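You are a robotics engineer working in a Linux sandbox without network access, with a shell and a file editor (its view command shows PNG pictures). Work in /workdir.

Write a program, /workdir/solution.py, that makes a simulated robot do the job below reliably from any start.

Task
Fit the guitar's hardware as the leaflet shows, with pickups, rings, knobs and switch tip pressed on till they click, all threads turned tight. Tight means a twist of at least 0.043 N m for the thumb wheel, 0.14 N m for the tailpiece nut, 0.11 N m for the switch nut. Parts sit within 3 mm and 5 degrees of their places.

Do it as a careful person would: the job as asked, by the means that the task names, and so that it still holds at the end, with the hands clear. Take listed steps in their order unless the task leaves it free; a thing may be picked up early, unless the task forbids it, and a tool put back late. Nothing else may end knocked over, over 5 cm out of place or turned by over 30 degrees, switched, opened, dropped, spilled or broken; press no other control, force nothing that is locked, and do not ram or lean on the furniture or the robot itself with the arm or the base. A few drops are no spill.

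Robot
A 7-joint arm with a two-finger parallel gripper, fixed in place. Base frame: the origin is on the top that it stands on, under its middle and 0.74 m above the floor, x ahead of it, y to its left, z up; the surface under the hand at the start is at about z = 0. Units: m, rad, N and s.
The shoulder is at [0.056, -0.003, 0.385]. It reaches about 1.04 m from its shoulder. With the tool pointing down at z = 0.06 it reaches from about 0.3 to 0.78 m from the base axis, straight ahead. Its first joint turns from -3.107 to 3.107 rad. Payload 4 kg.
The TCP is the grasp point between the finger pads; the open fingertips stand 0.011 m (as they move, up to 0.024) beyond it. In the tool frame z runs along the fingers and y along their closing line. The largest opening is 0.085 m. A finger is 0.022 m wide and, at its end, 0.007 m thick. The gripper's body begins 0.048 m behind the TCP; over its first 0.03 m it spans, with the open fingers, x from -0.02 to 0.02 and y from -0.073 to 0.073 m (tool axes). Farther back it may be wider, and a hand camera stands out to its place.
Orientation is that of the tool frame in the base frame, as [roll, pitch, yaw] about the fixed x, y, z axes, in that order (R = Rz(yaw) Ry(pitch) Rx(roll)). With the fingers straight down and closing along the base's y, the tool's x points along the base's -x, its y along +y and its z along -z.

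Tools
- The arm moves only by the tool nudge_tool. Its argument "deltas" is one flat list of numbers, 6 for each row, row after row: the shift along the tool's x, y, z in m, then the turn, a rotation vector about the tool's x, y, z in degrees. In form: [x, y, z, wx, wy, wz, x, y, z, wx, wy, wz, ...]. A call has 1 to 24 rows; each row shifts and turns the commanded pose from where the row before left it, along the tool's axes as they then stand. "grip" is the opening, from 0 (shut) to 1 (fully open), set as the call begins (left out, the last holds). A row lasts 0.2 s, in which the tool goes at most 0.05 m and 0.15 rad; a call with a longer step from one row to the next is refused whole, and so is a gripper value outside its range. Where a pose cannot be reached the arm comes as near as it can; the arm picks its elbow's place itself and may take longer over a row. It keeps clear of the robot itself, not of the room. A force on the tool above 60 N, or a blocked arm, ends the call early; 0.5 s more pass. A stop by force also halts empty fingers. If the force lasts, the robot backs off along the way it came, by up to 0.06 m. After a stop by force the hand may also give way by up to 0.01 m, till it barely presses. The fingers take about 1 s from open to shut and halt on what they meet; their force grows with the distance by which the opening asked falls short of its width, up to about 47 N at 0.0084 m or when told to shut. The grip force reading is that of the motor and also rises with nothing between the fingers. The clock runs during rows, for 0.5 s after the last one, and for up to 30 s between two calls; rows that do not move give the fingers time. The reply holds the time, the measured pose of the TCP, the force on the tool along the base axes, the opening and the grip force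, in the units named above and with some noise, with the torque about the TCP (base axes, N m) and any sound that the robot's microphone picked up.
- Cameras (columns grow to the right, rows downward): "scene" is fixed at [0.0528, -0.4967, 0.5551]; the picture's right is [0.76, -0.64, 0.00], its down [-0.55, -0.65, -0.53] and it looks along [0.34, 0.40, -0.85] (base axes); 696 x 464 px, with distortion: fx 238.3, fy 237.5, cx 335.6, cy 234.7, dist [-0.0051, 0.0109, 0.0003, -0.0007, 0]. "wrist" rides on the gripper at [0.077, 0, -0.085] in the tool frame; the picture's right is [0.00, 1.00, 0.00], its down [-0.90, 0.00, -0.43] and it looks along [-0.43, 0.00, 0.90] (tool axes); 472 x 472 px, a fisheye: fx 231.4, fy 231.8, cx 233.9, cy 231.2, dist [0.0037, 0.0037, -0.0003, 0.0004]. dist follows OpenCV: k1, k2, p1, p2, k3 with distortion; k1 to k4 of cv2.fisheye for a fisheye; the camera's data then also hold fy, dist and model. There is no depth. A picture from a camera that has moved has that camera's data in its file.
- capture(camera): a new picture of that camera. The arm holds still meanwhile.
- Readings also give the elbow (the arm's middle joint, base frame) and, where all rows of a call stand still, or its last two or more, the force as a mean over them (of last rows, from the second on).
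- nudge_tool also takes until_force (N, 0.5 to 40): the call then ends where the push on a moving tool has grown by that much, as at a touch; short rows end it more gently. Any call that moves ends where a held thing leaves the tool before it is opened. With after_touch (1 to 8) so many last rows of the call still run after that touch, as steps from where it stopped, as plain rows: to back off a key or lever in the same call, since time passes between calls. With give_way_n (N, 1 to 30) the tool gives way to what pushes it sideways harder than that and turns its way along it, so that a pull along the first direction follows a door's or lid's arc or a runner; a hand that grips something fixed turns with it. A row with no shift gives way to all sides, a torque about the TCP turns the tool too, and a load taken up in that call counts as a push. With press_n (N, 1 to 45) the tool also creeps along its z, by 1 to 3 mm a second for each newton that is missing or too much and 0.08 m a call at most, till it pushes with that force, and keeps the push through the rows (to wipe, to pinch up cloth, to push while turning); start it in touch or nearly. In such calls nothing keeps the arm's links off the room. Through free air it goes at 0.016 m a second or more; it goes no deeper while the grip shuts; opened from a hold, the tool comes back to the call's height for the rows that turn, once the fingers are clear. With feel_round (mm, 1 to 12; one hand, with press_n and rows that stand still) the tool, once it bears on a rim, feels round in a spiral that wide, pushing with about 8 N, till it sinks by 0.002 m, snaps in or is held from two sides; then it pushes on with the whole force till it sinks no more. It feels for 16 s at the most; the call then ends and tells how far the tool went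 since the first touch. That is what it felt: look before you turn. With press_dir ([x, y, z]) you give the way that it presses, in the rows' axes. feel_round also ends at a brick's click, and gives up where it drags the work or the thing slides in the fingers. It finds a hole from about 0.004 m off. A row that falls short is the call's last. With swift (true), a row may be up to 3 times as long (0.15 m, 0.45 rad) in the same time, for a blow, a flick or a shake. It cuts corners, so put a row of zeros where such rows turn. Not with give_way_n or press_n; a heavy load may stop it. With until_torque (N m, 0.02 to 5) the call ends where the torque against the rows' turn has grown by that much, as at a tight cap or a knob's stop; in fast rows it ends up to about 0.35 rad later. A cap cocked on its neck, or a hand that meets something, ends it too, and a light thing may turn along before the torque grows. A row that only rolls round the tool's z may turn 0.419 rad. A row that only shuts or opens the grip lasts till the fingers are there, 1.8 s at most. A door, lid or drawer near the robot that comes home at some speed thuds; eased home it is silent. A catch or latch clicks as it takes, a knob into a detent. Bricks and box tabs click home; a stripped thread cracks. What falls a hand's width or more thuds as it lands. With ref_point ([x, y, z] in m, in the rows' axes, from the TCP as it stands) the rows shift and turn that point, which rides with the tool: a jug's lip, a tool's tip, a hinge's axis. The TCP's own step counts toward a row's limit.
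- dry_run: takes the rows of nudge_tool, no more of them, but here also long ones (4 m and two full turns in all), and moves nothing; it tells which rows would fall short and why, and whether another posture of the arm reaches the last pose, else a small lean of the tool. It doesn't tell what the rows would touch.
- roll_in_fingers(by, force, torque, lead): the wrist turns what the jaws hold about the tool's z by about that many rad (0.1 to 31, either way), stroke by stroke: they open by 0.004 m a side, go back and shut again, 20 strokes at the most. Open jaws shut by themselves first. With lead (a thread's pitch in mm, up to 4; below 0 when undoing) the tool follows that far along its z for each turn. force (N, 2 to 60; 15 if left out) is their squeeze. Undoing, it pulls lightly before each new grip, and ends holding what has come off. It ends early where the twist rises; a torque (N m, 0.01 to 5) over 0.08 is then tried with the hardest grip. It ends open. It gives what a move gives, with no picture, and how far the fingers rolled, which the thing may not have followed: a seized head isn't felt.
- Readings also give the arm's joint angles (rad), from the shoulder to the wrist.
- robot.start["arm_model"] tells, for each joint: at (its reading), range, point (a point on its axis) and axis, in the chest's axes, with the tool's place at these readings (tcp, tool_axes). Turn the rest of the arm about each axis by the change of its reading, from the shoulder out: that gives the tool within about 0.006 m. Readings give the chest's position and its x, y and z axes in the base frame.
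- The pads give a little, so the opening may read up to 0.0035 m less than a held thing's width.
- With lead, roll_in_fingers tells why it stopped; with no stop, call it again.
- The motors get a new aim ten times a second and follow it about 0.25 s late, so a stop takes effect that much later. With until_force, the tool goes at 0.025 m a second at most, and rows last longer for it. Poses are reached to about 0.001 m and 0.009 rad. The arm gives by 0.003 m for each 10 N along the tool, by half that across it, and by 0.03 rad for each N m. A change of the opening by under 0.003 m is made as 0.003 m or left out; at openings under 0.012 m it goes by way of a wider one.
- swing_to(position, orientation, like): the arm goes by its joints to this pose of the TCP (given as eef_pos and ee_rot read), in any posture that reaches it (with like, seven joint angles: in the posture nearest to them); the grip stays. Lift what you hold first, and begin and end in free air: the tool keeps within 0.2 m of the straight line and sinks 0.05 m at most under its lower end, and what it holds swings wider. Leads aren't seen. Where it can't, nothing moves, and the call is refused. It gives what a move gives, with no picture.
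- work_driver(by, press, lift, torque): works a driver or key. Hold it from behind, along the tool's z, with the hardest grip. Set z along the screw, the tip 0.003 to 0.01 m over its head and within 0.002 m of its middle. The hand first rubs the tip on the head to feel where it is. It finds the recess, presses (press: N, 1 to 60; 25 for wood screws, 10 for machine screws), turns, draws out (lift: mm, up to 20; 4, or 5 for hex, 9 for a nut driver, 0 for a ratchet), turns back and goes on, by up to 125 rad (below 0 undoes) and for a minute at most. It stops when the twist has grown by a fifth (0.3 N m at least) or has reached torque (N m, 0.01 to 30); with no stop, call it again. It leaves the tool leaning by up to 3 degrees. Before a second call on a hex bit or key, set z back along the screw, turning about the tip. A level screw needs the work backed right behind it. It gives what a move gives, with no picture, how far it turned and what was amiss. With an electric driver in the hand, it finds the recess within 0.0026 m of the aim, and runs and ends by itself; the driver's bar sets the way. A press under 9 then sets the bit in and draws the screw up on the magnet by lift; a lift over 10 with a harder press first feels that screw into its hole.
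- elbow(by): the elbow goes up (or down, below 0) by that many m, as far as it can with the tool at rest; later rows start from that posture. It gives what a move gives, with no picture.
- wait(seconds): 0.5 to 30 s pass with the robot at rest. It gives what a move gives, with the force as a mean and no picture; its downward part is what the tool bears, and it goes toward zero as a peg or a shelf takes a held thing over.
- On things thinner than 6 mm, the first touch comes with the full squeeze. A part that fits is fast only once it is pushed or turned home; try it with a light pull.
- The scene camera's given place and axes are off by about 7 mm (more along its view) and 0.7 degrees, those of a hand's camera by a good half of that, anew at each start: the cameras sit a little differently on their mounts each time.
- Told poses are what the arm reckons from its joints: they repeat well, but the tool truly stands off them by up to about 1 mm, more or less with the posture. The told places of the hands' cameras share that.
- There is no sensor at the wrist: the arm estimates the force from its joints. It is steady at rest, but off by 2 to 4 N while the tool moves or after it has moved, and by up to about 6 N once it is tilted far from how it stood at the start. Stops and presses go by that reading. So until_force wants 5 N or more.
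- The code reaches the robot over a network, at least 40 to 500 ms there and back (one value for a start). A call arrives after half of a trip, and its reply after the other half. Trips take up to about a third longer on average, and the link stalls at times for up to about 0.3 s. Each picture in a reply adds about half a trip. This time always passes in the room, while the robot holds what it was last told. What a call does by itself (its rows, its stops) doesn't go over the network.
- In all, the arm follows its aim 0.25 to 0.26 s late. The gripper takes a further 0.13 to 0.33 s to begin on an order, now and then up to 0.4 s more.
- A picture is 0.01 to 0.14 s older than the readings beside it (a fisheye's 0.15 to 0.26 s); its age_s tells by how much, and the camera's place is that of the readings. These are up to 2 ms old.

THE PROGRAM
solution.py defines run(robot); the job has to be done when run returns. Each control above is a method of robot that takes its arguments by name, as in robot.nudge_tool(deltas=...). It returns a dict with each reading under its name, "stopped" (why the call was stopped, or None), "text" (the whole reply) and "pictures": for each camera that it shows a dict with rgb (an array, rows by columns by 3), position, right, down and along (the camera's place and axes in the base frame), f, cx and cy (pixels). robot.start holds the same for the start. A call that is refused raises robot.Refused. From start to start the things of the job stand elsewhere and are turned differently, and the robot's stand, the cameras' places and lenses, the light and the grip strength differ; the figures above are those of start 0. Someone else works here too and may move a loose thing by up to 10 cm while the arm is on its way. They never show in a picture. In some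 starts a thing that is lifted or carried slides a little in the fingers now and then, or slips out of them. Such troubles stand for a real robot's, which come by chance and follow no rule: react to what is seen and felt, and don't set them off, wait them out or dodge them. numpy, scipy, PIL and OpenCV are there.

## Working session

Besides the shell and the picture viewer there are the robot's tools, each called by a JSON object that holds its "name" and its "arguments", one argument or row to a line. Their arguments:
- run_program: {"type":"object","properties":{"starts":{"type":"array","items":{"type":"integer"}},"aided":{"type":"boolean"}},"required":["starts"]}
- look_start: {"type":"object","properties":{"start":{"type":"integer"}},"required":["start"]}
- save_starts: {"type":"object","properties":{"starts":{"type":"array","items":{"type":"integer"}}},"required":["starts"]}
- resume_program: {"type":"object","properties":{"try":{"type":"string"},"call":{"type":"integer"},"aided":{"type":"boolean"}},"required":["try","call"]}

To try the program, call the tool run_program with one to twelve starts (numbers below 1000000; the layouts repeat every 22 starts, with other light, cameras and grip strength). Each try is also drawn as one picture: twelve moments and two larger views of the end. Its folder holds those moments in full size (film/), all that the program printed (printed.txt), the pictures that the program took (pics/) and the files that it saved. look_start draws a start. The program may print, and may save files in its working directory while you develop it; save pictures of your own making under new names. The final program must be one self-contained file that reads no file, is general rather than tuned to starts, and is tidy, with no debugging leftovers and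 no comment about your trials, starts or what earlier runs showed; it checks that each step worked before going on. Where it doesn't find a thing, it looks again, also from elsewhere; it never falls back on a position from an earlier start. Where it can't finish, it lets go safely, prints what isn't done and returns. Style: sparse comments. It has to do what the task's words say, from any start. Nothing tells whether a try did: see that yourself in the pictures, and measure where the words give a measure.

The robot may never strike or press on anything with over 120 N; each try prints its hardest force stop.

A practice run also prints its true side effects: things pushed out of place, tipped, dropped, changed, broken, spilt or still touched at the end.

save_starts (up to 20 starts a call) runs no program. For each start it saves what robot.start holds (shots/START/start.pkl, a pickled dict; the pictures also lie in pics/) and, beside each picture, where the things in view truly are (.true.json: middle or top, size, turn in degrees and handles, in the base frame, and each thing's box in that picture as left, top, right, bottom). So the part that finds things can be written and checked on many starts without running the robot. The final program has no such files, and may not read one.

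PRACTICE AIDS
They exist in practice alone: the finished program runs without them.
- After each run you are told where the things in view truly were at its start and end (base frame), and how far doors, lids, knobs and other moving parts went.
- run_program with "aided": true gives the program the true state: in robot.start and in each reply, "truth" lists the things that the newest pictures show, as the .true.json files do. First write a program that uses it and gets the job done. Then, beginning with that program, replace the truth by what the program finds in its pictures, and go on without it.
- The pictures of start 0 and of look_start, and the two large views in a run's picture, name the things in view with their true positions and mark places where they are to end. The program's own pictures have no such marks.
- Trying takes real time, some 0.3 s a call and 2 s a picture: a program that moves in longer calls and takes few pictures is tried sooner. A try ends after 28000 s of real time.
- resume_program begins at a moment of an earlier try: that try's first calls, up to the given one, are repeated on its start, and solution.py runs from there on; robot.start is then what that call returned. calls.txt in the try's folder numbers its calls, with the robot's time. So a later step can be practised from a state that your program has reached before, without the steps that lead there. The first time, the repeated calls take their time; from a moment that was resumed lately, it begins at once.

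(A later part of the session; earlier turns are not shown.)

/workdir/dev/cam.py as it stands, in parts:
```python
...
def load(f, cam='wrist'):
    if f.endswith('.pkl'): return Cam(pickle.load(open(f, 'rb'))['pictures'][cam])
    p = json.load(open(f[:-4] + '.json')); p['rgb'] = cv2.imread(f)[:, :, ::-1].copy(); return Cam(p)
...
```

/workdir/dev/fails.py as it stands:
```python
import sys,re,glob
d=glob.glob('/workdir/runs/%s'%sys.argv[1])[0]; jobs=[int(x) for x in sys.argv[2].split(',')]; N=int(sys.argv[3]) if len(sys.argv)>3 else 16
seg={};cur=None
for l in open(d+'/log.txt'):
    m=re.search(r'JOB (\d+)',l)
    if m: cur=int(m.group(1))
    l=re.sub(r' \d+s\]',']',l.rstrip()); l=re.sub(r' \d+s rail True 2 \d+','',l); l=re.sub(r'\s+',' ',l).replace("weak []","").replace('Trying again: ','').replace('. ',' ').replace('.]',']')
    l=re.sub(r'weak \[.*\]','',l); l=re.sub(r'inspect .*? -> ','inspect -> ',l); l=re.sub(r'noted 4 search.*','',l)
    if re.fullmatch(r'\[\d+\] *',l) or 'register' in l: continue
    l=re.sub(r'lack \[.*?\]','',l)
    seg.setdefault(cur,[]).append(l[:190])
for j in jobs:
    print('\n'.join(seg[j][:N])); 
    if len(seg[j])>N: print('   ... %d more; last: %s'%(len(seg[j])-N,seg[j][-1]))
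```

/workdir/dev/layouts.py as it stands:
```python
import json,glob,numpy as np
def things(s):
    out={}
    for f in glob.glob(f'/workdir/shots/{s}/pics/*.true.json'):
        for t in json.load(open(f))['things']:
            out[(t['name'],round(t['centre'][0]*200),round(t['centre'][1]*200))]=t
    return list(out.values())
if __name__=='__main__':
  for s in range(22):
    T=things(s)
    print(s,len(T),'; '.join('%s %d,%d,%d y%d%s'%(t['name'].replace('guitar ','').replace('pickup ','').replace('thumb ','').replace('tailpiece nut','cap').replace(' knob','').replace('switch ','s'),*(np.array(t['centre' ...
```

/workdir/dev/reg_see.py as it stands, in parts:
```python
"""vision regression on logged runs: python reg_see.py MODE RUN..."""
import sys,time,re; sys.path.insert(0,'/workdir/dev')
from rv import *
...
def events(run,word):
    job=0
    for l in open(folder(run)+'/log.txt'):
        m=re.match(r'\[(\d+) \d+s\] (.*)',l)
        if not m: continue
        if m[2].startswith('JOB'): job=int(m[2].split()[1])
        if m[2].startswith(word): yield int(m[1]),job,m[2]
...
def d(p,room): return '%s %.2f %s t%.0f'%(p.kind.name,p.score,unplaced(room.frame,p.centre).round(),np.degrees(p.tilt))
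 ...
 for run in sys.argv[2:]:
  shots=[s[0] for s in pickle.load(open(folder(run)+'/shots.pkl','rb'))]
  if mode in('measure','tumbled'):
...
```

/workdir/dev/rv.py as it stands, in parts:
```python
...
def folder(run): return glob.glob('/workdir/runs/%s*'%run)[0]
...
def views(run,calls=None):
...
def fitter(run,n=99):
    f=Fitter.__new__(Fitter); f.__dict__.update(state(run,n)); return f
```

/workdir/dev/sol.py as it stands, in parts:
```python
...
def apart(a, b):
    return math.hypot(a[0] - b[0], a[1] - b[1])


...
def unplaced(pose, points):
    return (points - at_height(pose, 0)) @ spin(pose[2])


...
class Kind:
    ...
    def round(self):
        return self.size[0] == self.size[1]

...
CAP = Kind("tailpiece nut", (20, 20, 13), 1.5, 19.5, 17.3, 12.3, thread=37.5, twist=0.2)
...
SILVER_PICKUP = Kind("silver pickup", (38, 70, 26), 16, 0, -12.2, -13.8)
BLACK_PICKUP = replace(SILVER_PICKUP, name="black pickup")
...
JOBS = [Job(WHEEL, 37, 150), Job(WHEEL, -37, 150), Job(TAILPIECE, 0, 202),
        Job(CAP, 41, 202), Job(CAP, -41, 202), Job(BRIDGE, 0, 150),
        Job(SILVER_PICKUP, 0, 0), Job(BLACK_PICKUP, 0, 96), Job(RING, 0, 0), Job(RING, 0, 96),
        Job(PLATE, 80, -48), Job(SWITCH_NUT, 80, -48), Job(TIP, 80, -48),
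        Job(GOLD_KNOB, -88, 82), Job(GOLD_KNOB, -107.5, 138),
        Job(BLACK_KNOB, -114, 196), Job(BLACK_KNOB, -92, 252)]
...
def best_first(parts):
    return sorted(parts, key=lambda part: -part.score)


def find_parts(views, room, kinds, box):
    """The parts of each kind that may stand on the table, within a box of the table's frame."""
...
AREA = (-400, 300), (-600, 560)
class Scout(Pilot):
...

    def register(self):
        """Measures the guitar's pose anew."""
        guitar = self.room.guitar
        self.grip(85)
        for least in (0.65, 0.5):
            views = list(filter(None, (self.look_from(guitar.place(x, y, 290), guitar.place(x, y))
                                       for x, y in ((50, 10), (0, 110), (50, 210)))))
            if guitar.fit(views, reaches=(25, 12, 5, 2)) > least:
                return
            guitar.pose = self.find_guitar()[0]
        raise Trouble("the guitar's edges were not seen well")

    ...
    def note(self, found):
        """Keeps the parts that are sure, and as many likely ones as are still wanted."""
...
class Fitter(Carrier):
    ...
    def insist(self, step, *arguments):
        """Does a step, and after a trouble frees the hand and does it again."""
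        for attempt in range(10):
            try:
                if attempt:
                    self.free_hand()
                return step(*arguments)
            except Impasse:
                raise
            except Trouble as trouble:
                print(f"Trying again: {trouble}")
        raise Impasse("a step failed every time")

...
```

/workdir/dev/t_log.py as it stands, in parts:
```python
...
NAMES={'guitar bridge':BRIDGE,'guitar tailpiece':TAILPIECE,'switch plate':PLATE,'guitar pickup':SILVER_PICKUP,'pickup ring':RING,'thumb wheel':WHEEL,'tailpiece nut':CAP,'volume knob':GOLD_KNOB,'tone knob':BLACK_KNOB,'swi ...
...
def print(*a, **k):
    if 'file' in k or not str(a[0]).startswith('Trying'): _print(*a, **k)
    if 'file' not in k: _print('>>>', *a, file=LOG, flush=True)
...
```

{"name": "run_program", "arguments": {
  "starts": [22,25,26,27,28,29,38,41,42,43],
  "aided": true
}}

```text
start 22: the program ran to its end; ended at 4050 s after 1660 calls; force stops 0; side effects: none; picture: runs/043_start22/film.png
truly, at the start (base frame, m): guitar bridge middle [0.505, -0.092, 0.006], turned 169.0 degrees; guitar tailpiece middle [0.483, -0.374, 0.006], turned -3.0 degrees; switch plate middle [0.168, -0.285, 0.018], turned 90.0 degrees; guitar pickup middle [0.111, 0.411, 0.013], turned -80.0 degrees; pickup ring middle [0.403, -0.22, 0.004], turned -2.0 degrees; guitar pickup middle [0.251, 0.387, 0.013], turned 37.0 degrees; pickup ring middle [0.32, -0.236, 0.004], turned -20.0 degrees; thumb wheel middle [0.168, -0.185, 0.019], turned -90.0 degrees; tailpiece nut middle [0.022, -0.25, 0.007], turned 146.0 degrees; thumb wheel middle [0.168, -0.235, 0.019], turned -90.0 degrees; tailpiece nut middle [-0.016, -0.347, 0.007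], turned 6.0 degrees; volume knob middle [0.233, -0.185, 0.008], turned -90.0 degrees; volume knob middle [0.071, -0.484, 0.008], turned -124.0 degrees; tone knob middle [0.5, -0.203, 0.008], turned -100.0 degrees; tone knob middle [0.254, -0.345, 0.008], turned -55.0 degrees; switch nut middle [0.164, -0.35, 0.016], turned -92.0 degrees
truly, at the end (base frame, m): guitar bridge middle [0.28, 0.122, 0.059], turned -91.0 degrees; guitar tailpiece middle [0.28, 0.175, 0.049], turned 90.0 degrees; switch plate middle [0.168, -0.285, 0.018], turned 90.0 degrees; guitar pickup middle [0.28, 0.069, 0.042], turned -91.0 degrees; pickup ring middle [0.403, -0.22, 0.004], turned -2.0 degrees; guitar pickup middle [0.279, -0.027, 0.042], turned -91.0 degrees; pickup ring middle [0.279, -0.027, 0.048], turned 89.0 degrees; tailpiece nut middle [0.322, 0.175, 0.061], turned -107.0 degrees; tailpiece nut middle [0.24, 0.176, 0.061], turned 137.0 degrees; volume knob middle [0.233, -0.185, 0.008], turned -90.0 degrees; volume knob middle [0.071, -0.484, 0.008], turned -124.0 degrees; tone knob middle [0.5, -0.203, 0.008], turned -100.0 degrees; tone knob middle [0.293, -0.405, 0.008], turned -49.0 degrees; switch nut middle [0.164, -0.35, 0.016], turned -92.0 degrees; switch tip middle [0.105, -0.296, 0.006], turned -71.0 degrees; electric guitar middle [0.275, -0.176, 0.037], turned -91.0 degrees
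Stopped: a step failed every time
Not done: ['pickup ring', 'pickup ring', 'switch plate', 'switch nut', 'switch tip', 'gold knob', 'gold knob', 'black knob', 'black knob'] cpu 411 MB 337

start 25: the program ran to its end; ended at 4479 s after 2041 calls; force stops 0; side effects: none; picture: runs/043_start25/film.png
truly, at the start (base frame, m): guitar bridge middle [0.492, -0.248, 0.006], turned -19.0 degrees; guitar tailpiece middle [0.496, -0.455, 0.006], turned 158.0 degrees; switch plate middle [0.168, -0.335, 0.018], turned 90.0 degrees; pickup ring middle [0.403, -0.27, 0.004], turned -2.0 degrees; guitar pickup middle [0.24, 0.359, 0.013], turned 57.0 degrees; pickup ring middle [0.32, -0.397, 0.004], turned -20.0 degrees; thumb wheel middle [0.172, -0.246, 0.016], turned -84.0 degrees; tailpiece nut middle [0.052, -0.398, 0.007], turned -161.0 degrees; thumb wheel middle [0.168, -0.285, 0.019], turned -90.0 degrees; tailpiece nut middle [0.088, -0.281, 0.007], turned 94.0 degrees; volume knob middle [0.023, -0.486, 0.008], turned 149.0 degrees; volume knob middle [0.231, -0.229, 0.008], turned -105.0 degrees; tone knob middle [0.512, -0.34, 0.008], turned -81.0 degrees; tone knob middle [0.162, -0.429, 0.008], turned -63.0 degrees; switch nut middle [0.168, -0.385, 0.02], turned -90.0 degrees; switch tip middle [0.472, -0.371, 0.006], turned -52.0 degrees
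truly, at the end (base frame, m): guitar bridge middle [0.284, 0.069, 0.059], turned 90.0 degrees; guitar tailpiece middle [0.284, 0.121, 0.049], turned -91.0 degrees; switch plate middle [0.362, -0.129, 0.045], turned 134.0 degrees; guitar pickup middle [0.284, 0.016, 0.042], turned -91.0 degrees; pickup ring middle [0.283, -0.08, 0.047], turned 89.0 degrees; guitar pickup middle [0.283, -0.08, 0.042], turned -90.0 degrees; pickup ring middle [0.284, 0.016, 0.047], turned 89.0 degrees; tailpiece nut middle [0.326, 0.121, 0.061], turned -73.0 degrees; tailpiece nut middle [0.244, 0.122, 0.061], turned -153.0 degrees; volume knob middle [0.176, 0.059, 0.053], turned -91.0 degrees; volume knob middle [0.196, 0.002, 0.053], turned 59.0 degrees; tone knob middle [0.171, 0.117, 0.053], turned 53.0 degrees; tone knob middle [0.193, 0.172, 0.053], turned 87.0 degrees; switch nut middle [0.363, -0.129, 0.051], turned -56.0 degrees; switch tip middle [0.363, -0.129, 0.071], turned -58.0 degrees; electric guitar middle [0.28, -0.23, 0.037], turned -90.0 degrees
Not done: [] cpu 166 MB 327

start 26: the program ran to its end; ended at 3408 s after 1646 calls; force stops 0; side effects: none; picture: runs/043_start26/film.png
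truly, at the start (base frame, m): guitar bridge middle [0.494, -0.168, 0.006], turned 2.0 degrees; guitar tailpiece middle [0.498, -0.387, 0.006], turned 14.0 degrees; switch plate middle [0.168, -0.285, 0.018], turned 90.0 degrees; guitar pickup middle [0.289, 0.41, 0.013], turned 94.0 degrees; pickup ring middle [0.403, -0.22, 0.004], turned -2.0 degrees; guitar pickup middle [0.064, 0.319, 0.013], turned -46.0 degrees; pickup ring middle [0.422, -0.357, 0.004], turned 12.0 degrees; thumb wheel middle [0.168, -0.185, 0.019], turned -90.0 degrees; tailpiece nut middle [0.043, -0.363, 0.007], turned -81.0 degrees; thumb wheel middle [0.156, -0.233, 0.015], turned -90.0 degrees; tailpiece nut middle [0.231, -0.348, 0.007], turned -124.0 degrees; volume knob middle [0.233, -0.185, 0.008], turned -90.0 degrees; volume knob middle [0.064, -0.406, 0.008], turned -157.0 degrees; tone knob middle [0.243, -0.292, 0.008], turned -82.0 degrees; tone knob middle [0.498, -0.284, 0.008], turned 163.0 degrees; switch nut middle [0.168, -0.335, 0.02], turned -90.0 degrees
truly, at the end (base frame, m): guitar bridge middle [0.304, 0.121, 0.059], turned 90.0 degrees; guitar tailpiece middle [0.304, 0.174, 0.049], turned 90.0 degrees; switch plate middle [0.383, -0.077, 0.045], turned 149.0 degrees; guitar pickup middle [0.303, 0.067, 0.042], turned 90.0 degrees; pickup ring middle [0.303, -0.029, 0.047], turned 90.0 degrees; guitar pickup middle [0.303, -0.029, 0.042], turned -90.0 degrees; pickup ring middle [0.303, 0.067, 0.047], turned 90.0 degrees; tailpiece nut middle [0.262, 0.173, 0.061], turned 39.0 degrees; tailpiece nut middle [0.344, 0.173, 0.061], turned -77.0 degrees; volume knob middle [0.215, 0.053, 0.053], turned -75.0 degrees; volume knob middle [0.195, 0.109, 0.053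], turned -21.0 degrees; tone knob middle [0.189, 0.167, 0.053], turned 114.0 degrees; tone knob middle [0.211, 0.223, 0.053], turned -77.0 degrees; switch nut middle [0.383, -0.077, 0.051], turned -39.0 degrees; switch tip middle [0.383, -0.077, 0.071], turned 56.0 degrees; electric guitar middle [0.301, -0.178, 0.037], turned -90.0 degrees
Not done: [] cpu 112 MB 341

start 27: the program ran to its end; ended at 3185 s after 1598 calls; force stops 0; side effects: none; picture: runs/043_start27/film.png
truly, at the start (base frame, m): guitar bridge middle [0.502, -0.355, 0.006], turned 21.0 degrees; guitar tailpiece middle [0.49, -0.675, 0.006], turned 14.0 degrees; switch plate middle [0.168, -0.535, 0.018], turned 90.0 degrees; guitar pickup middle [0.356, 0.129, 0.013], turned 98.0 degrees; pickup ring middle [0.403, -0.47, 0.004], turned -2.0 degrees; guitar pickup middle [0.154, 0.129, 0.013], turned 47.0 degrees; pickup ring middle [0.499, -0.484, 0.004], turned -3.0 degrees; thumb wheel middle [0.168, -0.435, 0.019], turned -90.0 degrees; tailpiece nut middle [0.048, -0.652, 0.007], turned -83.0 degrees; thumb wheel middle [0.168, -0.485, 0.019], turned -90.0 degrees; tailpiece nut middle [0.008, -0.602, 0.007], turned -156.0 degrees; volume knob middle [0.233, -0.435, 0.008], turned -90.0 degrees; volume knob middle [0.089, -0.732, 0.008], turned -64.0 degrees; tone knob middle [0.247, -0.505, 0.008], turned -52.0 degrees; tone knob middle [0.003, -0.514, 0.008], turned -178.0 degrees; switch nut middle [0.168, -0.585, 0.02], turned -90.0 degrees
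truly, at the end (base frame, m): guitar bridge middle [0.303, -0.129, 0.059], turned 90.0 degrees; guitar tailpiece middle [0.304, -0.078, 0.049], turned -90.0 degrees; switch plate middle [0.383, -0.328, 0.045], turned 119.0 degrees; guitar pickup middle [0.303, -0.183, 0.042], turned 90.0 degrees; pickup ring middle [0.303, -0.279, 0.047], turned 89.0 degrees; guitar pickup middle [0.303, -0.279, 0.042], turned 89.0 degrees; pickup ring middle [0.303, -0.183, 0.047], turned 90.0 degrees; tailpiece nut middle [0.262, -0.077, 0.061], turned 53.0 degrees; tailpiece nut middle [0.344, -0.077, 0.061], turned -93.0 degrees; volume knob middle [0.215, -0.197, 0.053], turned -135.0 degrees; volume knob middle [0.195, -0.141, 0.053], turned -153.0 degrees; tone knob middle [0.189, -0.083, 0.053], turned 83.0 degrees; tone knob middle [0.211, -0.027, 0.053], turned -103.0 degrees; switch nut middle [0.383, -0.327, 0.051], turned -86.0 degrees; switch tip middle [0.383, -0.327, 0.071], turned -72.0 degrees; electric guitar middle [0.301, -0.428, 0.037], turned -90.0 degrees
Not done: [] cpu 95 MB 342

start 28: the program ran to its end; ended at 4419 s after 2112 calls; force stops 0; side effects: none; picture: runs/043_start28/film.png
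truly, at the start (base frame, m): guitar bridge middle [0.468, -0.18, 0.006], turned 1.0 degrees; guitar tailpiece middle [0.492, -0.425, 0.006], turned 6.0 degrees; switch plate middle [0.168, -0.235, 0.018], turned 90.0 degrees; guitar pickup middle [0.171, 0.446, 0.013], turned 46.0 degrees; pickup ring middle [0.403, -0.17, 0.004], turned -2.0 degrees; guitar pickup middle [0.282, 0.525, 0.013], turned 113.0 degrees; pickup ring middle [0.291, -0.231, 0.004], turned -8.0 degrees; thumb wheel middle [0.154, -0.144, 0.011], turned -90.0 degrees; tailpiece nut middle [0.121, -0.248, 0.007], turned 62.0 degrees; thumb wheel middle [0.168, -0.185, 0.019], turned -90.0 degrees; tailpiece nut middle [-0.048, -0.213, 0.007], turned 43.0 degrees; volume knob middle [0.509, -0.154, 0.008], turned -175.0 degrees; volume knob middle [0.228, -0.248, 0.008], turned -118.0 degrees; tone knob middle [0.498, -0.016, 0.008], turned 28.0 degrees; switch nut middle [0.168, -0.285, 0.02], turned -90.0 degrees; switch tip middle [0.003, -0.284, 0.006], turned -17.0 degrees
truly, at the end (base frame, m): guitar bridge middle [0.281, 0.17, 0.059], turned 89.0 degrees; guitar tailpiece middle [0.282, 0.223, 0.049], turned 89.0 degrees; switch plate middle [0.358, -0.028, 0.045], turned 149.0 degrees; guitar pickup middle [0.28, 0.117, 0.042], turned -91.0 degrees; pickup ring middle [0.279, 0.021, 0.047], turned 89.0 degrees; guitar pickup middle [0.279, 0.021, 0.042], turned 89.0 degrees; pickup ring middle [0.28, 0.117, 0.047], turned 90.0 degrees; tailpiece nut middle [0.322, 0.222, 0.062], turned 110.0 degrees; tailpiece nut middle [0.24, 0.223, 0.062], turned -179.0 degrees; volume knob middle [0.173, 0.16, 0.053], turned -41.0 degrees; volume knob middle [0.192, 0.104, 0.053], turned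 76.0 degrees; tone knob middle [0.19, 0.274, 0.053], turned 2.0 degrees; tone knob middle [0.167, 0.218, 0.053], turned 57.0 degrees; switch nut middle [0.358, -0.028, 0.051], turned -24.0 degrees; switch tip middle [0.358, -0.028, 0.071], turned 85.0 degrees; electric guitar middle [0.275, -0.129, 0.037], turned -91.0 degrees
Not done: [] cpu 266 MB 330

start 29: the program ran to its end; ended at 4998 s after 2213 calls; force stops 0; side effects: none; picture: runs/043_start29/film.png
truly, at the start (base frame, m): guitar bridge middle [0.505, -0.237, 0.006], turned 1.0 degrees; guitar tailpiece middle [0.493, -0.507, 0.006], turned 164.0 degrees; switch plate middle [0.168, -0.335, 0.018], turned 90.0 degrees; guitar pickup middle [0.19, 0.33, 0.013], turned -79.0 degrees; pickup ring middle [0.403, -0.27, 0.004], turned -2.0 degrees; guitar pickup middle [0.283, 0.33, 0.013], turned 72.0 degrees; pickup ring middle [0.272, -0.309, 0.004], turned -16.0 degrees; thumb wheel middle [0.168, -0.235, 0.019], turned -90.0 degrees; tailpiece nut middle [0.1, -0.588, 0.007], turned 68.0 degrees; thumb wheel middle [0.165, -0.27, 0.015], turned -93.0 degrees; tailpiece nut middle [0.005, -0.45, 0.007], turned 103.0 degrees; volume knob middle [0.092, -0.3, 0.008], turned -80.0 degrees; volume knob middle [0.492, -0.336, 0.008], turned -81.0 degrees; tone knob middle [0.009, -0.235, 0.008], turned -69.0 degrees; tone knob middle [0.345, -0.355, 0.008], turned -103.0 degrees; switch nut middle [0.168, -0.385, 0.02], turned -90.0 degrees
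truly, at the end (base frame, m): guitar bridge middle [0.273, 0.072, 0.059], turned 89.0 degrees; guitar tailpiece middle [0.275, 0.125, 0.049], turned -91.0 degrees; switch plate middle [0.168, -0.335, 0.018], turned 90.0 degrees; guitar pickup middle [0.273, 0.019, 0.042], turned -91.0 degrees; pickup ring middle [0.272, -0.077, 0.047], turned 90.0 degrees; guitar pickup middle [0.272, -0.077, 0.042], turned 89.0 degrees; pickup ring middle [0.272, -0.309, 0.004], turned -16.0 degrees; tailpiece nut middle [0.315, 0.124, 0.062], turned 116.0 degrees; tailpiece nut middle [0.233, 0.125, 0.061], turned -136.0 degrees; volume knob middle [0.092, -0.3, 0.008], turned -80.0 degrees; volume knob middle [0.492, -0.336, 0.008], turned -81.0 degrees; tone knob middle [0.009, -0.235, 0.008], turned -69.0 degrees; tone knob middle [0.345, -0.355, 0.008], turned -103.0 degrees; switch nut middle [0.168, -0.385, 0.02], turned -90.0 degrees; switch tip middle [0.01, -0.516, 0.006], turned 148.0 degrees; electric guitar middle [0.268, -0.226, 0.037], turned -91.0 degrees
Stopped: no pickup ring could be taken
Not done: ['pickup ring', 'switch plate', 'switch nut', 'switch tip', 'gold knob', 'gold knob', 'black knob', 'black knob'] cpu 660 MB 357

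start 38: the program ran to its end; ended at 3213 s after 1402 calls; force stops 0; side effects: none; picture: runs/043_start38/film.png
truly, at the start (base frame, m): guitar bridge middle [0.49, -0.204, 0.006], turned -162.0 degrees; guitar tailpiece middle [0.485, -0.386, 0.006], turned 2.0 degrees; switch plate middle [0.168, -0.285, 0.018], turned 90.0 degrees; guitar pickup middle [0.379, 0.45, 0.013], turned 90.0 degrees; pickup ring middle [0.403, -0.22, 0.004], turned -2.0 degrees; guitar pickup middle [0.294, 0.37, 0.013], turned 48.0 degrees; pickup ring middle [0.322, -0.278, 0.004], turned -10.0 degrees; thumb wheel middle [0.168, -0.185, 0.019], turned -90.0 degrees; tailpiece nut middle [0.028, -0.426, 0.007], turned -54.0 degrees; thumb wheel middle [0.168, -0.235, 0.019], turned -90.0 degrees; volume knob middle [0.483, -0.094, 0.008], turned 127.0 degrees; volume knob middle [0.252, -0.265, 0.008], turned -98.0 degrees; tone knob middle [-0.004, -0.376, 0.008], turned 74.0 degrees; tone knob middle [0.105, -0.229, 0.008], turned -170.0 degrees; switch nut middle [0.168, -0.335, 0.02], turned -90.0 degrees; switch tip middle [0.108, -0.413, 0.006], turned -118.0 degrees
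truly, at the end (base frame, m): guitar bridge middle [0.288, 0.119, 0.059], turned -91.0 degrees; guitar tailpiece middle [0.29, 0.172, 0.049], turned 89.0 degrees; switch plate middle [0.168, -0.285, 0.018], turned 90.0 degrees; guitar pickup middle [0.288, 0.066, 0.042], turned 89.0 degrees; pickup ring middle [0.383, -0.199, 0.004], turned -6.0 degrees; guitar pickup middle [0.287, -0.03, 0.042], turned -91.0 degrees; pickup ring middle [0.287, -0.03, 0.048], turned 89.0 degrees; tailpiece nut middle [0.33, 0.171, 0.061], turned 58.0 degrees; tailpiece nut middle [0.248, 0.172, 0.061], turned 100.0 degrees; volume knob middle [0.483, -0.094, 0.008], turned 127.0 degrees; volume knob middle [0.252, -0.265, 0.008], turned -98.0 degrees; tone knob middle [-0.004, -0.376, 0.008], turned 74.0 degrees; tone knob middle [0.105, -0.229, 0.008], turned -170.0 degrees; switch nut middle [0.168, -0.335, 0.02], turned -90.0 degrees; switch tip middle [0.108, -0.413, 0.006], turned -118.0 degrees; electric guitar middle [0.284, -0.179, 0.037], turned -91.0 degrees
Stopped: a step failed every time
Not done: ['pickup ring', 'pickup ring', 'switch plate', 'switch nut', 'switch tip', 'gold knob', 'gold knob', 'black knob', 'black knob'] cpu 364 MB 344

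start 41: the program ran to its end; ended at 3815 s after 1876 calls; force stops 0; side effects: none; picture: runs/043_start41/film.png
truly, at the start (base frame, m): guitar bridge middle [0.496, -0.371, 0.006], turned 12.0 degrees; guitar tailpiece middle [0.483, -0.505, 0.006], turned -4.0 degrees; switch plate middle [0.168, -0.435, 0.018], turned 90.0 degrees; pickup ring middle [0.403, -0.37, 0.004], turned -2.0 degrees; guitar pickup middle [0.307, 0.265, 0.013], turned -98.0 degrees; thumb wheel middle [0.168, -0.335, 0.019], turned -90.0 degrees; tailpiece nut middle [0.03, -0.455, 0.007], turned 81.0 degrees; thumb wheel middle [0.171, -0.371, 0.015], turned -79.0 degrees; tailpiece nut middle [0.013, -0.629, 0.007], turned 64.0 degrees; volume knob middle [0.05, -0.583, 0.008], turned 50.0 degrees; tone knob middle [0.492, -0.207, 0.008], turned 35.0 degrees; tone knob middle [0.217, -0.538, 0.008], turned -74.0 degrees; switch nut middle [0.167, -0.485, 0.02], turned -95.0 degrees; switch tip middle [0.007, -0.495, 0.006], turned 27.0 degrees; electric guitar middle [0.301, -0.328, 0.037], turned -90.0 degrees; guitar leaflet middle [0.63, -0.42, 0.133], turned -89.0 degrees
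truly, at the end (base frame, m): guitar bridge middle [0.29, -0.028, 0.059], turned 89.0 degrees; guitar tailpiece middle [0.291, 0.024, 0.049], turned 89.0 degrees; switch plate middle [0.366, -0.227, 0.045], turned 133.0 degrees; guitar pickup middle [0.289, -0.081, 0.042], turned 90.0 degrees; pickup ring middle [0.288, -0.177, 0.047], turned 89.0 degrees; guitar pickup middle [0.288, -0.177, 0.042], turned -91.0 degrees; pickup ring middle [0.289, -0.081, 0.047], turned 89.0 degrees; tailpiece nut middle [0.332, 0.024, 0.061], turned 156.0 degrees; tailpiece nut middle [0.25, 0.025, 0.061], turned -160.0 degrees; volume knob middle [0.201, -0.094, 0.053], turned 139.0 degrees; volume knob middle [0.182, -0.037, 0.053], turned -62.0 degrees; tone knob middle [0.177, 0.021, 0.053], turned 124.0 degrees; tone knob middle [0.2, 0.076, 0.053], turned 104.0 degrees; switch nut middle [0.367, -0.226, 0.051], turned -59.0 degrees; switch tip middle [0.367, -0.226, 0.071], turned 59.0 degrees; electric guitar middle [0.283, -0.326, 0.037], turned -91.0 degrees
Not done: [] cpu 158 MB 346

start 42: the program ran to its end; ended at 4131 s after 1907 calls; force stops 0; side effects: none; picture: runs/043_start42/film.png
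truly, at the start (base frame, m): guitar bridge middle [0.63, 0.061, 0.006], turned 61.0 degrees; guitar tailpiece middle [0.715, -0.021, 0.006], turned 49.0 degrees; switch plate middle [0.497, -0.26, 0.018], turned 135.0 degrees; guitar pickup middle [0.05, 0.258, 0.013], turned 86.0 degrees; pickup ring middle [0.617, -0.047, 0.004], turned 43.0 degrees; guitar pickup middle [0.185, 0.334, 0.013], turned 49.0 degrees; pickup ring middle [0.741, -0.159, 0.004], turned 51.0 degrees; thumb wheel middle [0.439, -0.196, 0.015], turned -42.0 degrees; tailpiece nut middle [0.523, -0.474, 0.007], turned 163.0 degrees; thumb wheel middle [0.462, -0.224, 0.019], turned -45.0 degrees; tailpiece nut middle [0.42, -0.318, 0.007], turned -102.0 degrees; volume knob middle [0.472, -0.143, 0.008], turned -45.0 degrees; volume knob middle [0.328, -0.355, 0.008], turned 15.0 degrees; tone knob middle [0.858, -0.146, 0.008], turned 48.0 degrees; switch nut middle [0.532, -0.294, 0.02], turned -48.0 degrees; switch tip middle [0.65, -0.347, 0.01], turned -20.0 degrees
truly, at the end (base frame, m): guitar bridge middle [0.296, 0.112, 0.059], turned 134.0 degrees; guitar tailpiece middle [0.26, 0.15, 0.049], turned 134.0 degrees; switch plate middle [0.492, 0.027, 0.045], turned 164.0 degrees; guitar pickup middle [0.333, 0.074, 0.042], turned 134.0 degrees; pickup ring middle [0.401, 0.006, 0.047], turned 134.0 degrees; guitar pickup middle [0.401, 0.006, 0.042], turned -46.0 degrees; pickup ring middle [0.333, 0.074, 0.047], turned -46.0 degrees; tailpiece nut middle [0.289, 0.179, 0.061], turned -73.0 degrees; tailpiece nut middle [0.23, 0.121, 0.061], turned -41.0 degrees; volume knob middle [0.28, 0.003, 0.053], turned 73.0 degrees; volume knob middle [0.227, 0.029, 0.053], turned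 90.0 degrees; tone knob middle [0.182, 0.066, 0.053], turned -36.0 degrees; tone knob middle [0.159, 0.121, 0.053], turned -59.0 degrees; switch nut middle [0.491, 0.027, 0.051], turned -29.0 degrees; switch tip middle [0.491, 0.027, 0.071], turned -19.0 degrees; electric guitar middle [0.503, -0.102, 0.037], turned -46.0 degrees
Not done: [] cpu 166 MB 321

start 43: the program ran to its end; ended at 4320 s after 2073 calls; force stops 0; side effects: none; picture: runs/043_start43/film.png
truly, at the start (base frame, m): guitar bridge middle [0.486, -0.072, 0.006], turned -167.0 degrees; guitar tailpiece middle [0.487, -0.234, 0.006], turned -8.0 degrees; switch plate middle [0.168, -0.335, 0.018], turned 90.0 degrees; guitar pickup middle [0.149, 0.324, 0.013], turned 129.0 degrees; pickup ring middle [0.403, -0.27, 0.004], turned -2.0 degrees; guitar pickup middle [0.257, 0.306, 0.013], turned 67.0 degrees; pickup ring middle [0.432, -0.391, 0.004], turned 20.0 degrees; thumb wheel middle [0.173, -0.249, 0.011], turned -88.0 degrees; tailpiece nut middle [0.218, -0.461, 0.007], turned -124.0 degrees; thumb wheel middle [0.168, -0.285, 0.019], turned -90.0 degrees; tailpiece nut middle [-0.01, -0.401, 0.007], turned -61.0 degrees; volume knob middle [0.114, -0.291, 0.008], turned 119.0 degrees; volume knob middle [0.228, -0.356, 0.008], turned -103.0 degrees; tone knob middle [0.057, -0.362, 0.008], turned -10.0 degrees; switch nut middle [0.168, -0.385, 0.02], turned -90.0 degrees; switch tip middle [0.511, -0.47, 0.006], turned 117.0 degrees
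truly, at the end (base frame, m): guitar bridge middle [0.298, 0.071, 0.059], turned -90.0 degrees; guitar tailpiece middle [0.298, 0.123, 0.049], turned 90.0 degrees; switch plate middle [0.377, -0.127, 0.045], turned 148.0 degrees; guitar pickup middle [0.298, 0.017, 0.042], turned 90.0 degrees; pickup ring middle [0.298, 0.017, 0.047], turned 90.0 degrees; guitar pickup middle [0.297, -0.079, 0.042], turned 90.0 degrees; pickup ring middle [0.297, -0.079, 0.047], turned 90.0 degrees; tailpiece nut middle [0.34, 0.123, 0.062], turned -23.0 degrees; tailpiece nut middle [0.258, 0.124, 0.061], turned -1.0 degrees; volume knob middle [0.21, 0.004, 0.053], turned 164.0 degrees; volume knob middle [0.191, 0.06, 0.053], turned -74.0 degrees; tone knob middle [0.185, 0.118, 0.053], turned 123.0 degrees; switch nut middle [0.377, -0.127, 0.051], turned -54.0 degrees; switch tip middle [0.377, -0.127, 0.071], turned 15.0 degrees; electric guitar middle [0.294, -0.228, 0.037], turned -91.0 degrees
Not done: [] cpu 256 MB 339
```

```bash
cd /workdir; python dev/fails.py 043_start22 8 34 | cut -c1-150; echo; python dev/fails.py 043_start29 8,9 40 | cut -c1-150
```

```text
[1355] JOB 8 pickup ring
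[1360] turn by -10.3
[1401] inspect -> pickup ring 1.00 [ 16 -208 4] t0 err [-0.6 -0.6 0 ] dyaw 0 tilt 0
[1401] pick [70.2 15.5] w 47 58
[1420] put on [-189.9 15.5]
>>> the pickup ring's place is out of reach
>>> the pickup ring's place is out of reach
>>> the pickup ring's place is out of reach
>>> the pickup ring's place is out of reach
>>> the pickup ring's place is out of reach
>>> the pickup ring's place is out of reach
>>> the pickup ring's place is out of reach
>>> the pickup ring's place is out of reach
>>> the pickup ring's place is out of reach
>>> the pickup ring's place is out of reach
>>> Stopped: a step failed every time
[1633] turn by 9.9
>>> Not done: ['pickup ring', 'pickup ring', 'switch plate', 'switch nut', 'switch tip', 'gold knob', 'gold knob', 'black knob', 'black knob'] cpu 411

[1727] JOB 8 pickup ring
[1747] inspect -> pickup ring 1.00 [ 100 -191 4] t0 err [ 0 -0.7 0 ] dyaw 0 tilt 0
[1747] pick [88 15.5] w 47 58
[1765] put on [-181 15.4]
[1777] touch 1.2 home -0.2 [88.9 15.6]
[1788] touch 0.6 home -0.2 [89.3 15.6] clicked
[1789] JOB 9 pickup ring
[1809] inspect -> pickup ring 1.00 [ -31 -230 4] t0 err [-0.6 -0.3 0 ] dyaw 0 tilt 0
[1809] drag pickup ring 1.00 [ -31 -230 4] t0 False pickup ring 1.00 [ -31 -230 4] t0 [-188.6 22.8]
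[1882] noted 19 survey  
[1902] inspect -> pickup ring 1.00 [ -31 -230 4] t0* err [-0.2 -0.3 0 ] dyaw 0 tilt 0
[1902] drag pickup ring 1.00 [ -31 -230 4] t0* False pickup ring 1.00 [ -31 -230 4] t0* [64.8 14.4]
[1984] noted 23 survey  
[2004] inspect -> pickup ring 1.00 [ -31 -230 4] t0* err [-0.2 -0.4 0.3] dyaw 0 tilt 0
[2004] drag pickup ring 1.00 [ -31 -230 4] t0* False pickup ring 1.00 [ -31 -230 4] t0* [64.5 14.2]
[2079] noted 20 survey  
[2099] inspect -> pickup ring 1.00 [ -31 -230 4] t0* err [-0.3 -0.3 0 ] dyaw 0 tilt 0
[2099] drag pickup ring 1.00 [ -31 -230 4] t0* False pickup ring 1.00 [ -31 -230 4] t0* [64.8 14.3]
[2186] noted 23 survey  
[2206] inspect -> pickup ring 1.00 [ -31 -230 4] t0* err [-0.1 -0.5 0 ] dyaw 0 tilt 0
[2206] drag pickup ring 1.00 [ -31 -230 4] t0* False pickup ring 1.00 [ -31 -230 4] t0* [64.8 14.5]
>>> Stopped: no pickup ring could be taken
>>> Not done: ['pickup ring', 'switch plate', 'switch nut', 'switch tip', 'gold knob', 'gold knob', 'black knob', 'black knob'] cpu 660 MB 357
```

```bash
cd /workdir; for d in runs/043*; do echo "== $d"; grep -h ">>> \|turn by\|register\|drag" $d/log.txt | grep -v "Not done" | sed 's/ [0-9]*s\]/]/; s/Trying again: //; s/register//; s/turn by/T/; s/  */ /g' | tr '\n' ' ' | cut -c1-900; echo; done
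```

```text
== runs/043_start22
[599] T 7.6 [619] [21.3 1.2 6.8] [649] T -12.7 [670] [-19.4 1.5 -3.9] [670] T -1.9 [691] [-24.3 1.3 -5.3] [721] T 12.8 [742] [14.1 2.4 6.3] [772] T -13.9 [794] [-31.2 2.9 -5.9] [794] T -1.7 [815] [-35.5 2.9 -7. ] [845] T 14.6 [866] [7.4 3.3 6.3] [896] T -12.2 [918] [-31.8 3.1 -4.3] [948] T 4.3 [970] [-19.4 2.3 -0.7] [1360] T -10.3 [1384] [-49.9 4.5 -9.9] >>> the pickup ring's place is out of reach >>> the pickup ring's place is out of reach >>> the pickup ring's place is out of reach >>> the pickup ring's place is out of reach >>> the pickup ring's place is out of reach >>> the pickup ring's place is out of reach >>> the pickup ring's place is out of reach >>> the pickup ring's place is out of reach >>> the pickup ring's place is out of reach >>> the pickup ring's place is out of reach >>> Stopped: a step failed every time [1633] T 9.9 [1656] [-24.3 2.2 -0.6] 

== runs/043_start25
[612] T 7.6 [634] [20.2 0.4 6.8] [664] T -12.6 [685] [-20.4 0.4 -4.3] [685] T -1.6 [706] [-24.9 0.6 -5.4] [735] T 13.0 [757] [11. 0.7 6.3] [787] T -7.7 [809] [-13.2 -0.4 -0.3] [1314] T -9.0 [1337] [-39.5 1.9 -8.1] [1391] T 8.1 [1415] [-19.8 -1. -0.5] 

== runs/043_start26
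>>> the pickup ring is not home 

== runs/043_start27
>>> the pickup ring is not home 

== runs/043_start28
[616] T 7.6 [636] [20.7 1.3 6.4] [666] T -14.0 [687] [-24.9 1.1 -5.6] [687] T -1.9 [708] [-30.4 1.3 -7.1] [738] T 14.7 [758] [12.4 2.4 5.9] [758] T 1.7 [777] [14.9 2.4 6.7] [807] T -8.1 [828] [-11.1 0.5 -0.4] >>> the silver pickup left the fingers [1338] T 14.8 [1358] [27.1 5.9 13.6] [1415] T -15.0 [1438] [-19. 1.3 0.2] [1993] T -9.4 [2018] [-46.4 1.7 -8.4] [2081] T 8.4 [2104] [-23.7 -0.3 -0.7] 

== runs/043_start29
>>> the thumb wheel left the fingers [531] T 7.6 [553] [19. 0.4 6.8] [583] T -12.6 [604] [-21.9 0.3 -4.1] [604] T -1.7 [625] [-26.2 0.5 -5.2] [654] T 12.8 [676] [10.1 0.8 6.3] [706] T -13.9 [728] [-35.4 1.8 -5.9] [728] T -1.6 [749] [-39.6 1.9 -7.1] [778] T 16.3 [801] [10.2 3.5 7.6] [801] T 1.7 [822] [12.3 3.1 8.4] [1011] T -9.8 [1034] [-19.2 1.4 -0.2] [1038] T -5.7 [1060] [-36.9 1.7 -4.9] [1118] T -6.1 [1140] [-56. 3.5 -10.2] [1185] drag tailpiece nut 1.00 [-102. -503. 6.] t0 False tailpiece nut 1.00 [-102. -503. 6.] t0 [-261.8 -0. ] [1185] T 10.2 [1207] [-27.6 0.1 -1.1] [1278] T -13.3 [1302] [-70.7 6. -12.6] [1302] T -1.8 [1324] [-75.6 6.6 -14. ] [1504] T 14.0 [1527] [-33.5 1.6 -1.7] [1527] T 1.7 [1550] [-31.4 1.5 -0.7] [1809] drag pickup ring 1.00 [ -31. -230. 4.] t0 False pickup ring 1.00 [ -31. -230. 4.] t0 [-188.6 22.8] [1902] drag pickup ring 1.00 [ -31. -230. 4.] t0* False pickup 

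== runs/043_start38
[660] T 7.6 [681] [17.9 -0.8 6.6] [883] T -8.0 [905] [-7.7 -1.9 -0.3] >>> the pickup ring left the fingers [1129] T -10.7 [1151] [-39.1 1. -10.1] >>> the pickup ring's place is out of reach >>> the pickup ring's place is out of reach >>> the pickup ring's place is out of reach >>> the pickup ring's place is out of reach >>> the pickup ring's place is out of reach >>> the pickup ring's place is out of reach >>> the pickup ring's place is out of reach >>> the pickup ring's place is out of reach >>> the pickup ring's place is out of reach >>> Stopped: a step failed every time [1376] T 10.1 [1399] [-15.8 -1.8 -0.6] 

== runs/043_start41
>>> the fingers did not pass the black pickup >>> swing_to was refused: it found no way there; nothing moved >>> swing_to was refused: it found no way there; nothing moved [985] drag black pickup 1.00 [-287. 464. 13.] t0 True black pickup 1.00 [-280. 464. 13.] t0 [-135.2 10.2] [1117] T -12.7 [1139] [-37.1 5. -11.1] [1139] T -1.7 [1160] [-40.4 5.1 -12. ] [1218] T 12.0 [1241] [-9.5 1. -1.1] [1633] T -9.9 [1656] [-38.7 4.6 -9.6] [1719] T 9.6 [1744] [-15.6 2. -0.9] 

== runs/043_start42
[578] T 7.6 [598] [15.2 15.7 6.7] [627] T -16.0 [648] [-23.3 -18.9 -6.7] [648] T -2.6 [667] [-28.1 -22.9 -8.3] [726] T 8.3 [746] [-9.6 -8.8 -0.9] >>> the fingers did not pass the silver pickup [1737] T -5.0 [1756] [-19.4 -16.8 -4.5] [1816] T 4.5 [1838] [-10.9 -11.2 -0.6] 

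== runs/043_start43
>>> the tailpiece nut left the fingers >>> the pickup ring left the fingers >>> swing_to was refused: it found no way there; nothing moved >>> swing_to was refused: it found no way there; nothing moved [1926] T -7.6 [1947] [-21.8 1.2 -6.3] [2042] T 6.3 [2064] [-5.9 0.3 -0.6] 
```

```bash
cd /workdir; python dev/fails.py 043_start22 3,4 40 | cut -c1-150; python dev/fails.py 043_start25 3,4 14 | cut -c1-150;  python dev/fails.py 043_start29 3,4 40 | cut -c1-150; python dev/fails.py 043_start38 3,4 40 | cut -c1-150
```

```text
[448] JOB 3 tailpiece nut
[471] inspect -> tailpiece nut 1.00 [-282 -221 6] t0 err [-0.4 -0.1 -0.5] dyaw 0 tilt 0
[471] pick [75 15.5] w 20 31
[495] put on [-149.4 15.9]
[506] touch 17.8 home 12.3 [-149.7 0.1]
[563] touch 11.9 home 12.3 [-150.3 -0.3]
[584] touch 11.7 home 12.3 [-149.8 -0 ]
[592] roll True
[594] JOB 4 tailpiece nut
[599] turn by 7.6
[635] inspect -> None None
[649] turn by -12.7
[670] turn by -1.9
[707] inspect -> None None
[721] turn by 12.8
[758] inspect -> None None
[772] turn by -13.9
[794] turn by -1.7
[831] inspect -> None None
[845] turn by 14.6
[882] inspect -> None None
[896] turn by -12.2
[934] inspect -> None None
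[948] turn by 4.3
[1037] noted 18 survey  
[1061] inspect -> tailpiece nut 1.00 [-321 -318 6] t0* err [-1 0.1 -0.5] dyaw 0 tilt 0
[1061] pick [75 10.3] w 20 31
[1079] put on [-135.6 10.4]
[1089] touch 17.6 home 12.3 [-135.5 10.3]
[1147] touch 11.7 home 12.3 [-135.8 10.3]
[1169] touch 11.7 home 12.3 [-135.5 10.3]
[1181] roll True
[467] JOB 3 tailpiece nut
[489] inspect -> tailpiece nut 1.00 [-251 -318 6] t0 err [ 0 -0.1 -0.5] dyaw 0 tilt 0
[489] pick [90 2.3] w 20 31
[510] put on [-150.5 1.8]
[521] touch 17.6 home 12.3 [-149.8 5.4]
[576] touch 11.7 home 12.3 [-150.1 5.8]
[597] touch 11.7 home 12.3 [-150 5.5]
[605] roll True
[607] JOB 4 tailpiece nut
[612] turn by 7.6
[650] inspect -> None None
[664] turn by -12.6
[685] turn by -1.6
[721] inspect -> None None
[735] turn by 13.0
[773] inspect -> None None
[787] turn by -7.7
[879] noted 19 survey  
[905] inspect -> tailpiece nut 1.00 [-215 -201 7] t0* err [ 0.2 0.3 -0.5] dyaw 0 tilt 0
[905] pick [90 10.3] w 20 31
[926] put on [-151.4 9.9]
[937] touch 17.5 home 12.3 [-150.2 10 ]
   ... 4 more; last: [1028] roll True
[526] JOB 3 tailpiece nut
[531] turn by 7.6
[569] inspect -> None None
[583] turn by -12.6
[604] turn by -1.7
[640] inspect -> None None
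[654] turn by 12.8
[692] inspect -> None None
[706] turn by -13.9
[728] turn by -1.6
[764] inspect -> None None
[778] turn by 16.3
[801] turn by 1.7
[838] inspect -> None None
[867] inspect -> None None
[896] inspect -> tailpiece nut 1.00 [-203 -510 6] t0 err [-0.5 -0.6 -0.5] dyaw 0 tilt 0
[896] pick [-225 5.7] w 20 31
[914] put on [-156.5 5.7]
[925] touch 17.7 home 12.3 [-156.6 5.8]
[980] touch 11.6 home 12.3 [-156.7 5.7]
[1001] touch 11.7 home 12.3 [-156.5 5.9]
[1009] roll True
[1011] turn by -9.8
[1034] JOB 4 tailpiece nut
[1038] turn by -5.7
[1075] inspect -> None None
[1104] inspect -> None None
[1118] turn by -6.1
[1156] inspect -> None None
[1185] inspect -> tailpiece nut 1.00 [-102 -503 6] t0
[1185] drag tailpiece nut 1.00 [-102 -503 6] t0 False tailpiece nut 1.00 [-102 -503 6] t0 [-261.8 -0 ]
[1185] turn by 10.2
[1278] noted 19 survey  
[1278] turn by -13.3
[1302] turn by -1.8
[1344] inspect -> None None
[1379] inspect -> tailpiece nut 1.00 [-298 -372 7] t0* err [-0.3 -0.8 -0.5] dyaw 0 tilt 0
[1379] pick [90 10.3] w 20 31
[1403] put on [-148.1 10.6]
[1415] touch 17.6 home 12.3 [-149.1 10.3]
[1472] touch 11.5 home 12.3 [-148.9 10.5]
[1494] touch 11.4 home 12.3 [-149 10.5]
[1502] roll True
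[1504] turn by 14.0
[1527] turn by 1.7
[448] JOB 3 tailpiece nut
[469] inspect -> tailpiece nut 1.00 [-273 -397 6] t0 err [-0 0.1 -0.5] dyaw 0 tilt 0
[469] pick [90 2.3] w 20 31
[488] put on [-150.2 2.4]
[500] touch 17.9 home 12.3 [-150.5 0.1]
[557] touch 11.7 home 12.3 [-150 0.1]
[580] touch 11.8 home 12.3 [-150.1 0 ]
[588] roll True
[590] JOB 4 tailpiece nut
[660] noted 18 survey  
[660] turn by 7.6
[702] inspect -> None None
[736] inspect -> tailpiece nut 1.00 [ 3 -383 7] t0* err [-0.5 0.5 -0.5] dyaw 0 tilt 0
[736] pick [30 10.3] w 20 31
[758] put on [-143.3 10.2]
[768] touch 18.0 home 12.3 [-143.5 10.3]
[830] touch 11.9 home 12.3 [-143.4 10.2]
[851] touch 11.5 home 12.3 [-143.6 10.2]
[872] touch 11.7 home 12.3 [-143.6 10.2]
[881] roll True
[883] turn by -8.0
```

```bash
cd /workdir; cat > tmp/r6.py <<'E'
import sys; sys.path.insert(0,'/workdir/dev')
from reg_see import *
from layouts import things
out={}
for run in sys.argv[1:]:
    shots=[s[0] for s in pickle.load(open(folder(run)+'/shots.pkl','rb'))]
    f=fitter(run,0); room=f.room; e=next(events(run,'noted')); call=e[0]; n=int(e[2].split()[1]); V=list(views(run,[c for c in shots if c<=call][-n:]).values())
    T={}
    for v in V:
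        for t in v.truth:
            if t['name'] in NAMES: T[t['name'],tuple(np.round(t['centre'],2))]=t
    T=list(T.values()); room.loose=[]
    P=list(find_parts(V,room,dict.fromkeys(BLACK_PICKUP if j.kind is SILVER_PICKUP else j.kind for j in JOBS),AREA))
    f.note(P)
    true=lambda p:any(NAMES[t['name']].size==p.kind.size and apart(np.array(t['centre'])*1000,p.centre)<6 and (NAMES[t['name']] is p.kind or 'pickup' in p.kind.name) for t in T)
    print(run,'caps:',' '.join('%s%s%.2f%s'%('+' if true(p) else '-','K' if p in room.loose else '',p.score,unplaced(room.frame,p.centre)[:2].round().astype(int).tolist()) for p in best_first(P) if p.kind is CAP and (p.score>.15 or true(p))).replace(', ',','))
    print('    false kept',[d(p,room) for p in room.loose if not true(p) and p.kind is not CAP],'missed',[(t['name'],unplaced(room.frame,np.array(t['centre'])*1000)[:2].round().tolist()) for t in T if not any(apart(np.array(t['centre'])*1000,p.centre)<6 for p in room.loose)],'weak true',[d(p,room) for p in room.loose if true(p) and p.score<.36],flush=True)
E
(python tmp/r6.py 043_start22 043_start25 043_start26 043_start27 043_start28 > tmp/p0.txt 2>&1 & python tmp/r6.py 043_start29 043_start38 043_start41 043_start42 043_start43 > tmp/p1.txt 2>&1; wait); cat tmp/p0.txt tmp/p1.txt | cut -c1-500
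```

```text
043_start22 caps: +K0.44[-282,-222] -K0.38[-42,-541] -0.33[-141,-323] +0.30[-320,-318] -0.28[182,-301] -0.26[-52,-317] -0.20[38,-188]
    false kept ['switch tip 0.62 [-199. -267.    6.] t90'] missed [('tailpiece nut', [-320.0, -318.0])] weak true ['bridge 0.34 [202. -63.   6.] t0']
043_start25 caps: +K0.47[-251,-319] +0.38[-215,-201] -K0.36[-44,-507] -0.31[-135,-305] -0.17[-292,358]
    false kept ['switch nut 0.40 [-215. -201.    4.] t0'] missed [] weak true ['bridge 0.33 [ 188. -169.    6.] t0']
043_start26 caps: +K0.47[-72,-319] +K0.46[-260,-334] -0.37[-43,-508]
    false kept ['switch tip 0.56 [-197. -405.    6.] t90'] missed [] weak true ['bridge 0.33 [ 191. -139.    6.] t0']
043_start27 caps: +K0.46[-295,-324] +K0.41[-255,-374] -0.25[50,-504] -0.18[-297,-237]
    false kept ['switch tip 0.65 [-177. -385.   10.] t0'] missed [] weak true ['bridge 0.31 [199. -76.   6.] t0']
043_start28 caps: +K0.54[-182,-269] -K0.36[-44,-507] +0.29[-354,-231]
    false kept [] missed [('tailpiece nut', [-351.0, -234.0]), ('tone knob', [4.0, -149.0])] weak true []
043_start29 caps: +K0.44[-203,-510] -K0.37[-42,-508] +0.34[-298,-373] -0.20[-35,-201]
    false kept ['switch tip 0.59 [-292. -438.    6.] t90'] missed [('tailpiece nut', [-298.0, -371.0])] weak true ['bridge 0.28 [ 202. -158.    6.] t0']
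043_start38 caps: +K0.42[-274,-397] -0.39[-135,-306] -0.16[38,-223] +0.02[-2,-383]
    false kept [] missed [('tailpiece nut', [4.0, -383.0])] weak true ['bridge 0.30 [ 187. -174.    6.] t0']
043_start41 caps: +K0.47[-291,-450] +K0.43[-273,-275] -0.18[-251,455] -0.16[-250,431]
    false kept [] missed [('volume knob', [-1.0, -184.0])] weak true ['bridge 0.35 [ 193. -192.    6.] t0']
043_start42 caps: +0.42[-232,-243] +K0.41[-269,-426] -K0.34[-44,-507] -0.21[191,-286] -0.20[175,-89] -0.19[185,-198] -0.17[-93,455] -0.16[-75,402]
    false kept ['switch nut 0.43 [-233. -244.    4.] t0'] missed [('tone knob', [16.0, -260.0])] weak true []
043_start43 caps: +K0.41[-86,-380] +0.35[-315,-321] -0.30[-245,-280] -0.19[178,-198] -0.15[-168,375]
    false kept [] missed [('tailpiece nut', [-314.0, -321.0]), ('tone knob', [1.0, -348.0])] weak true []
```

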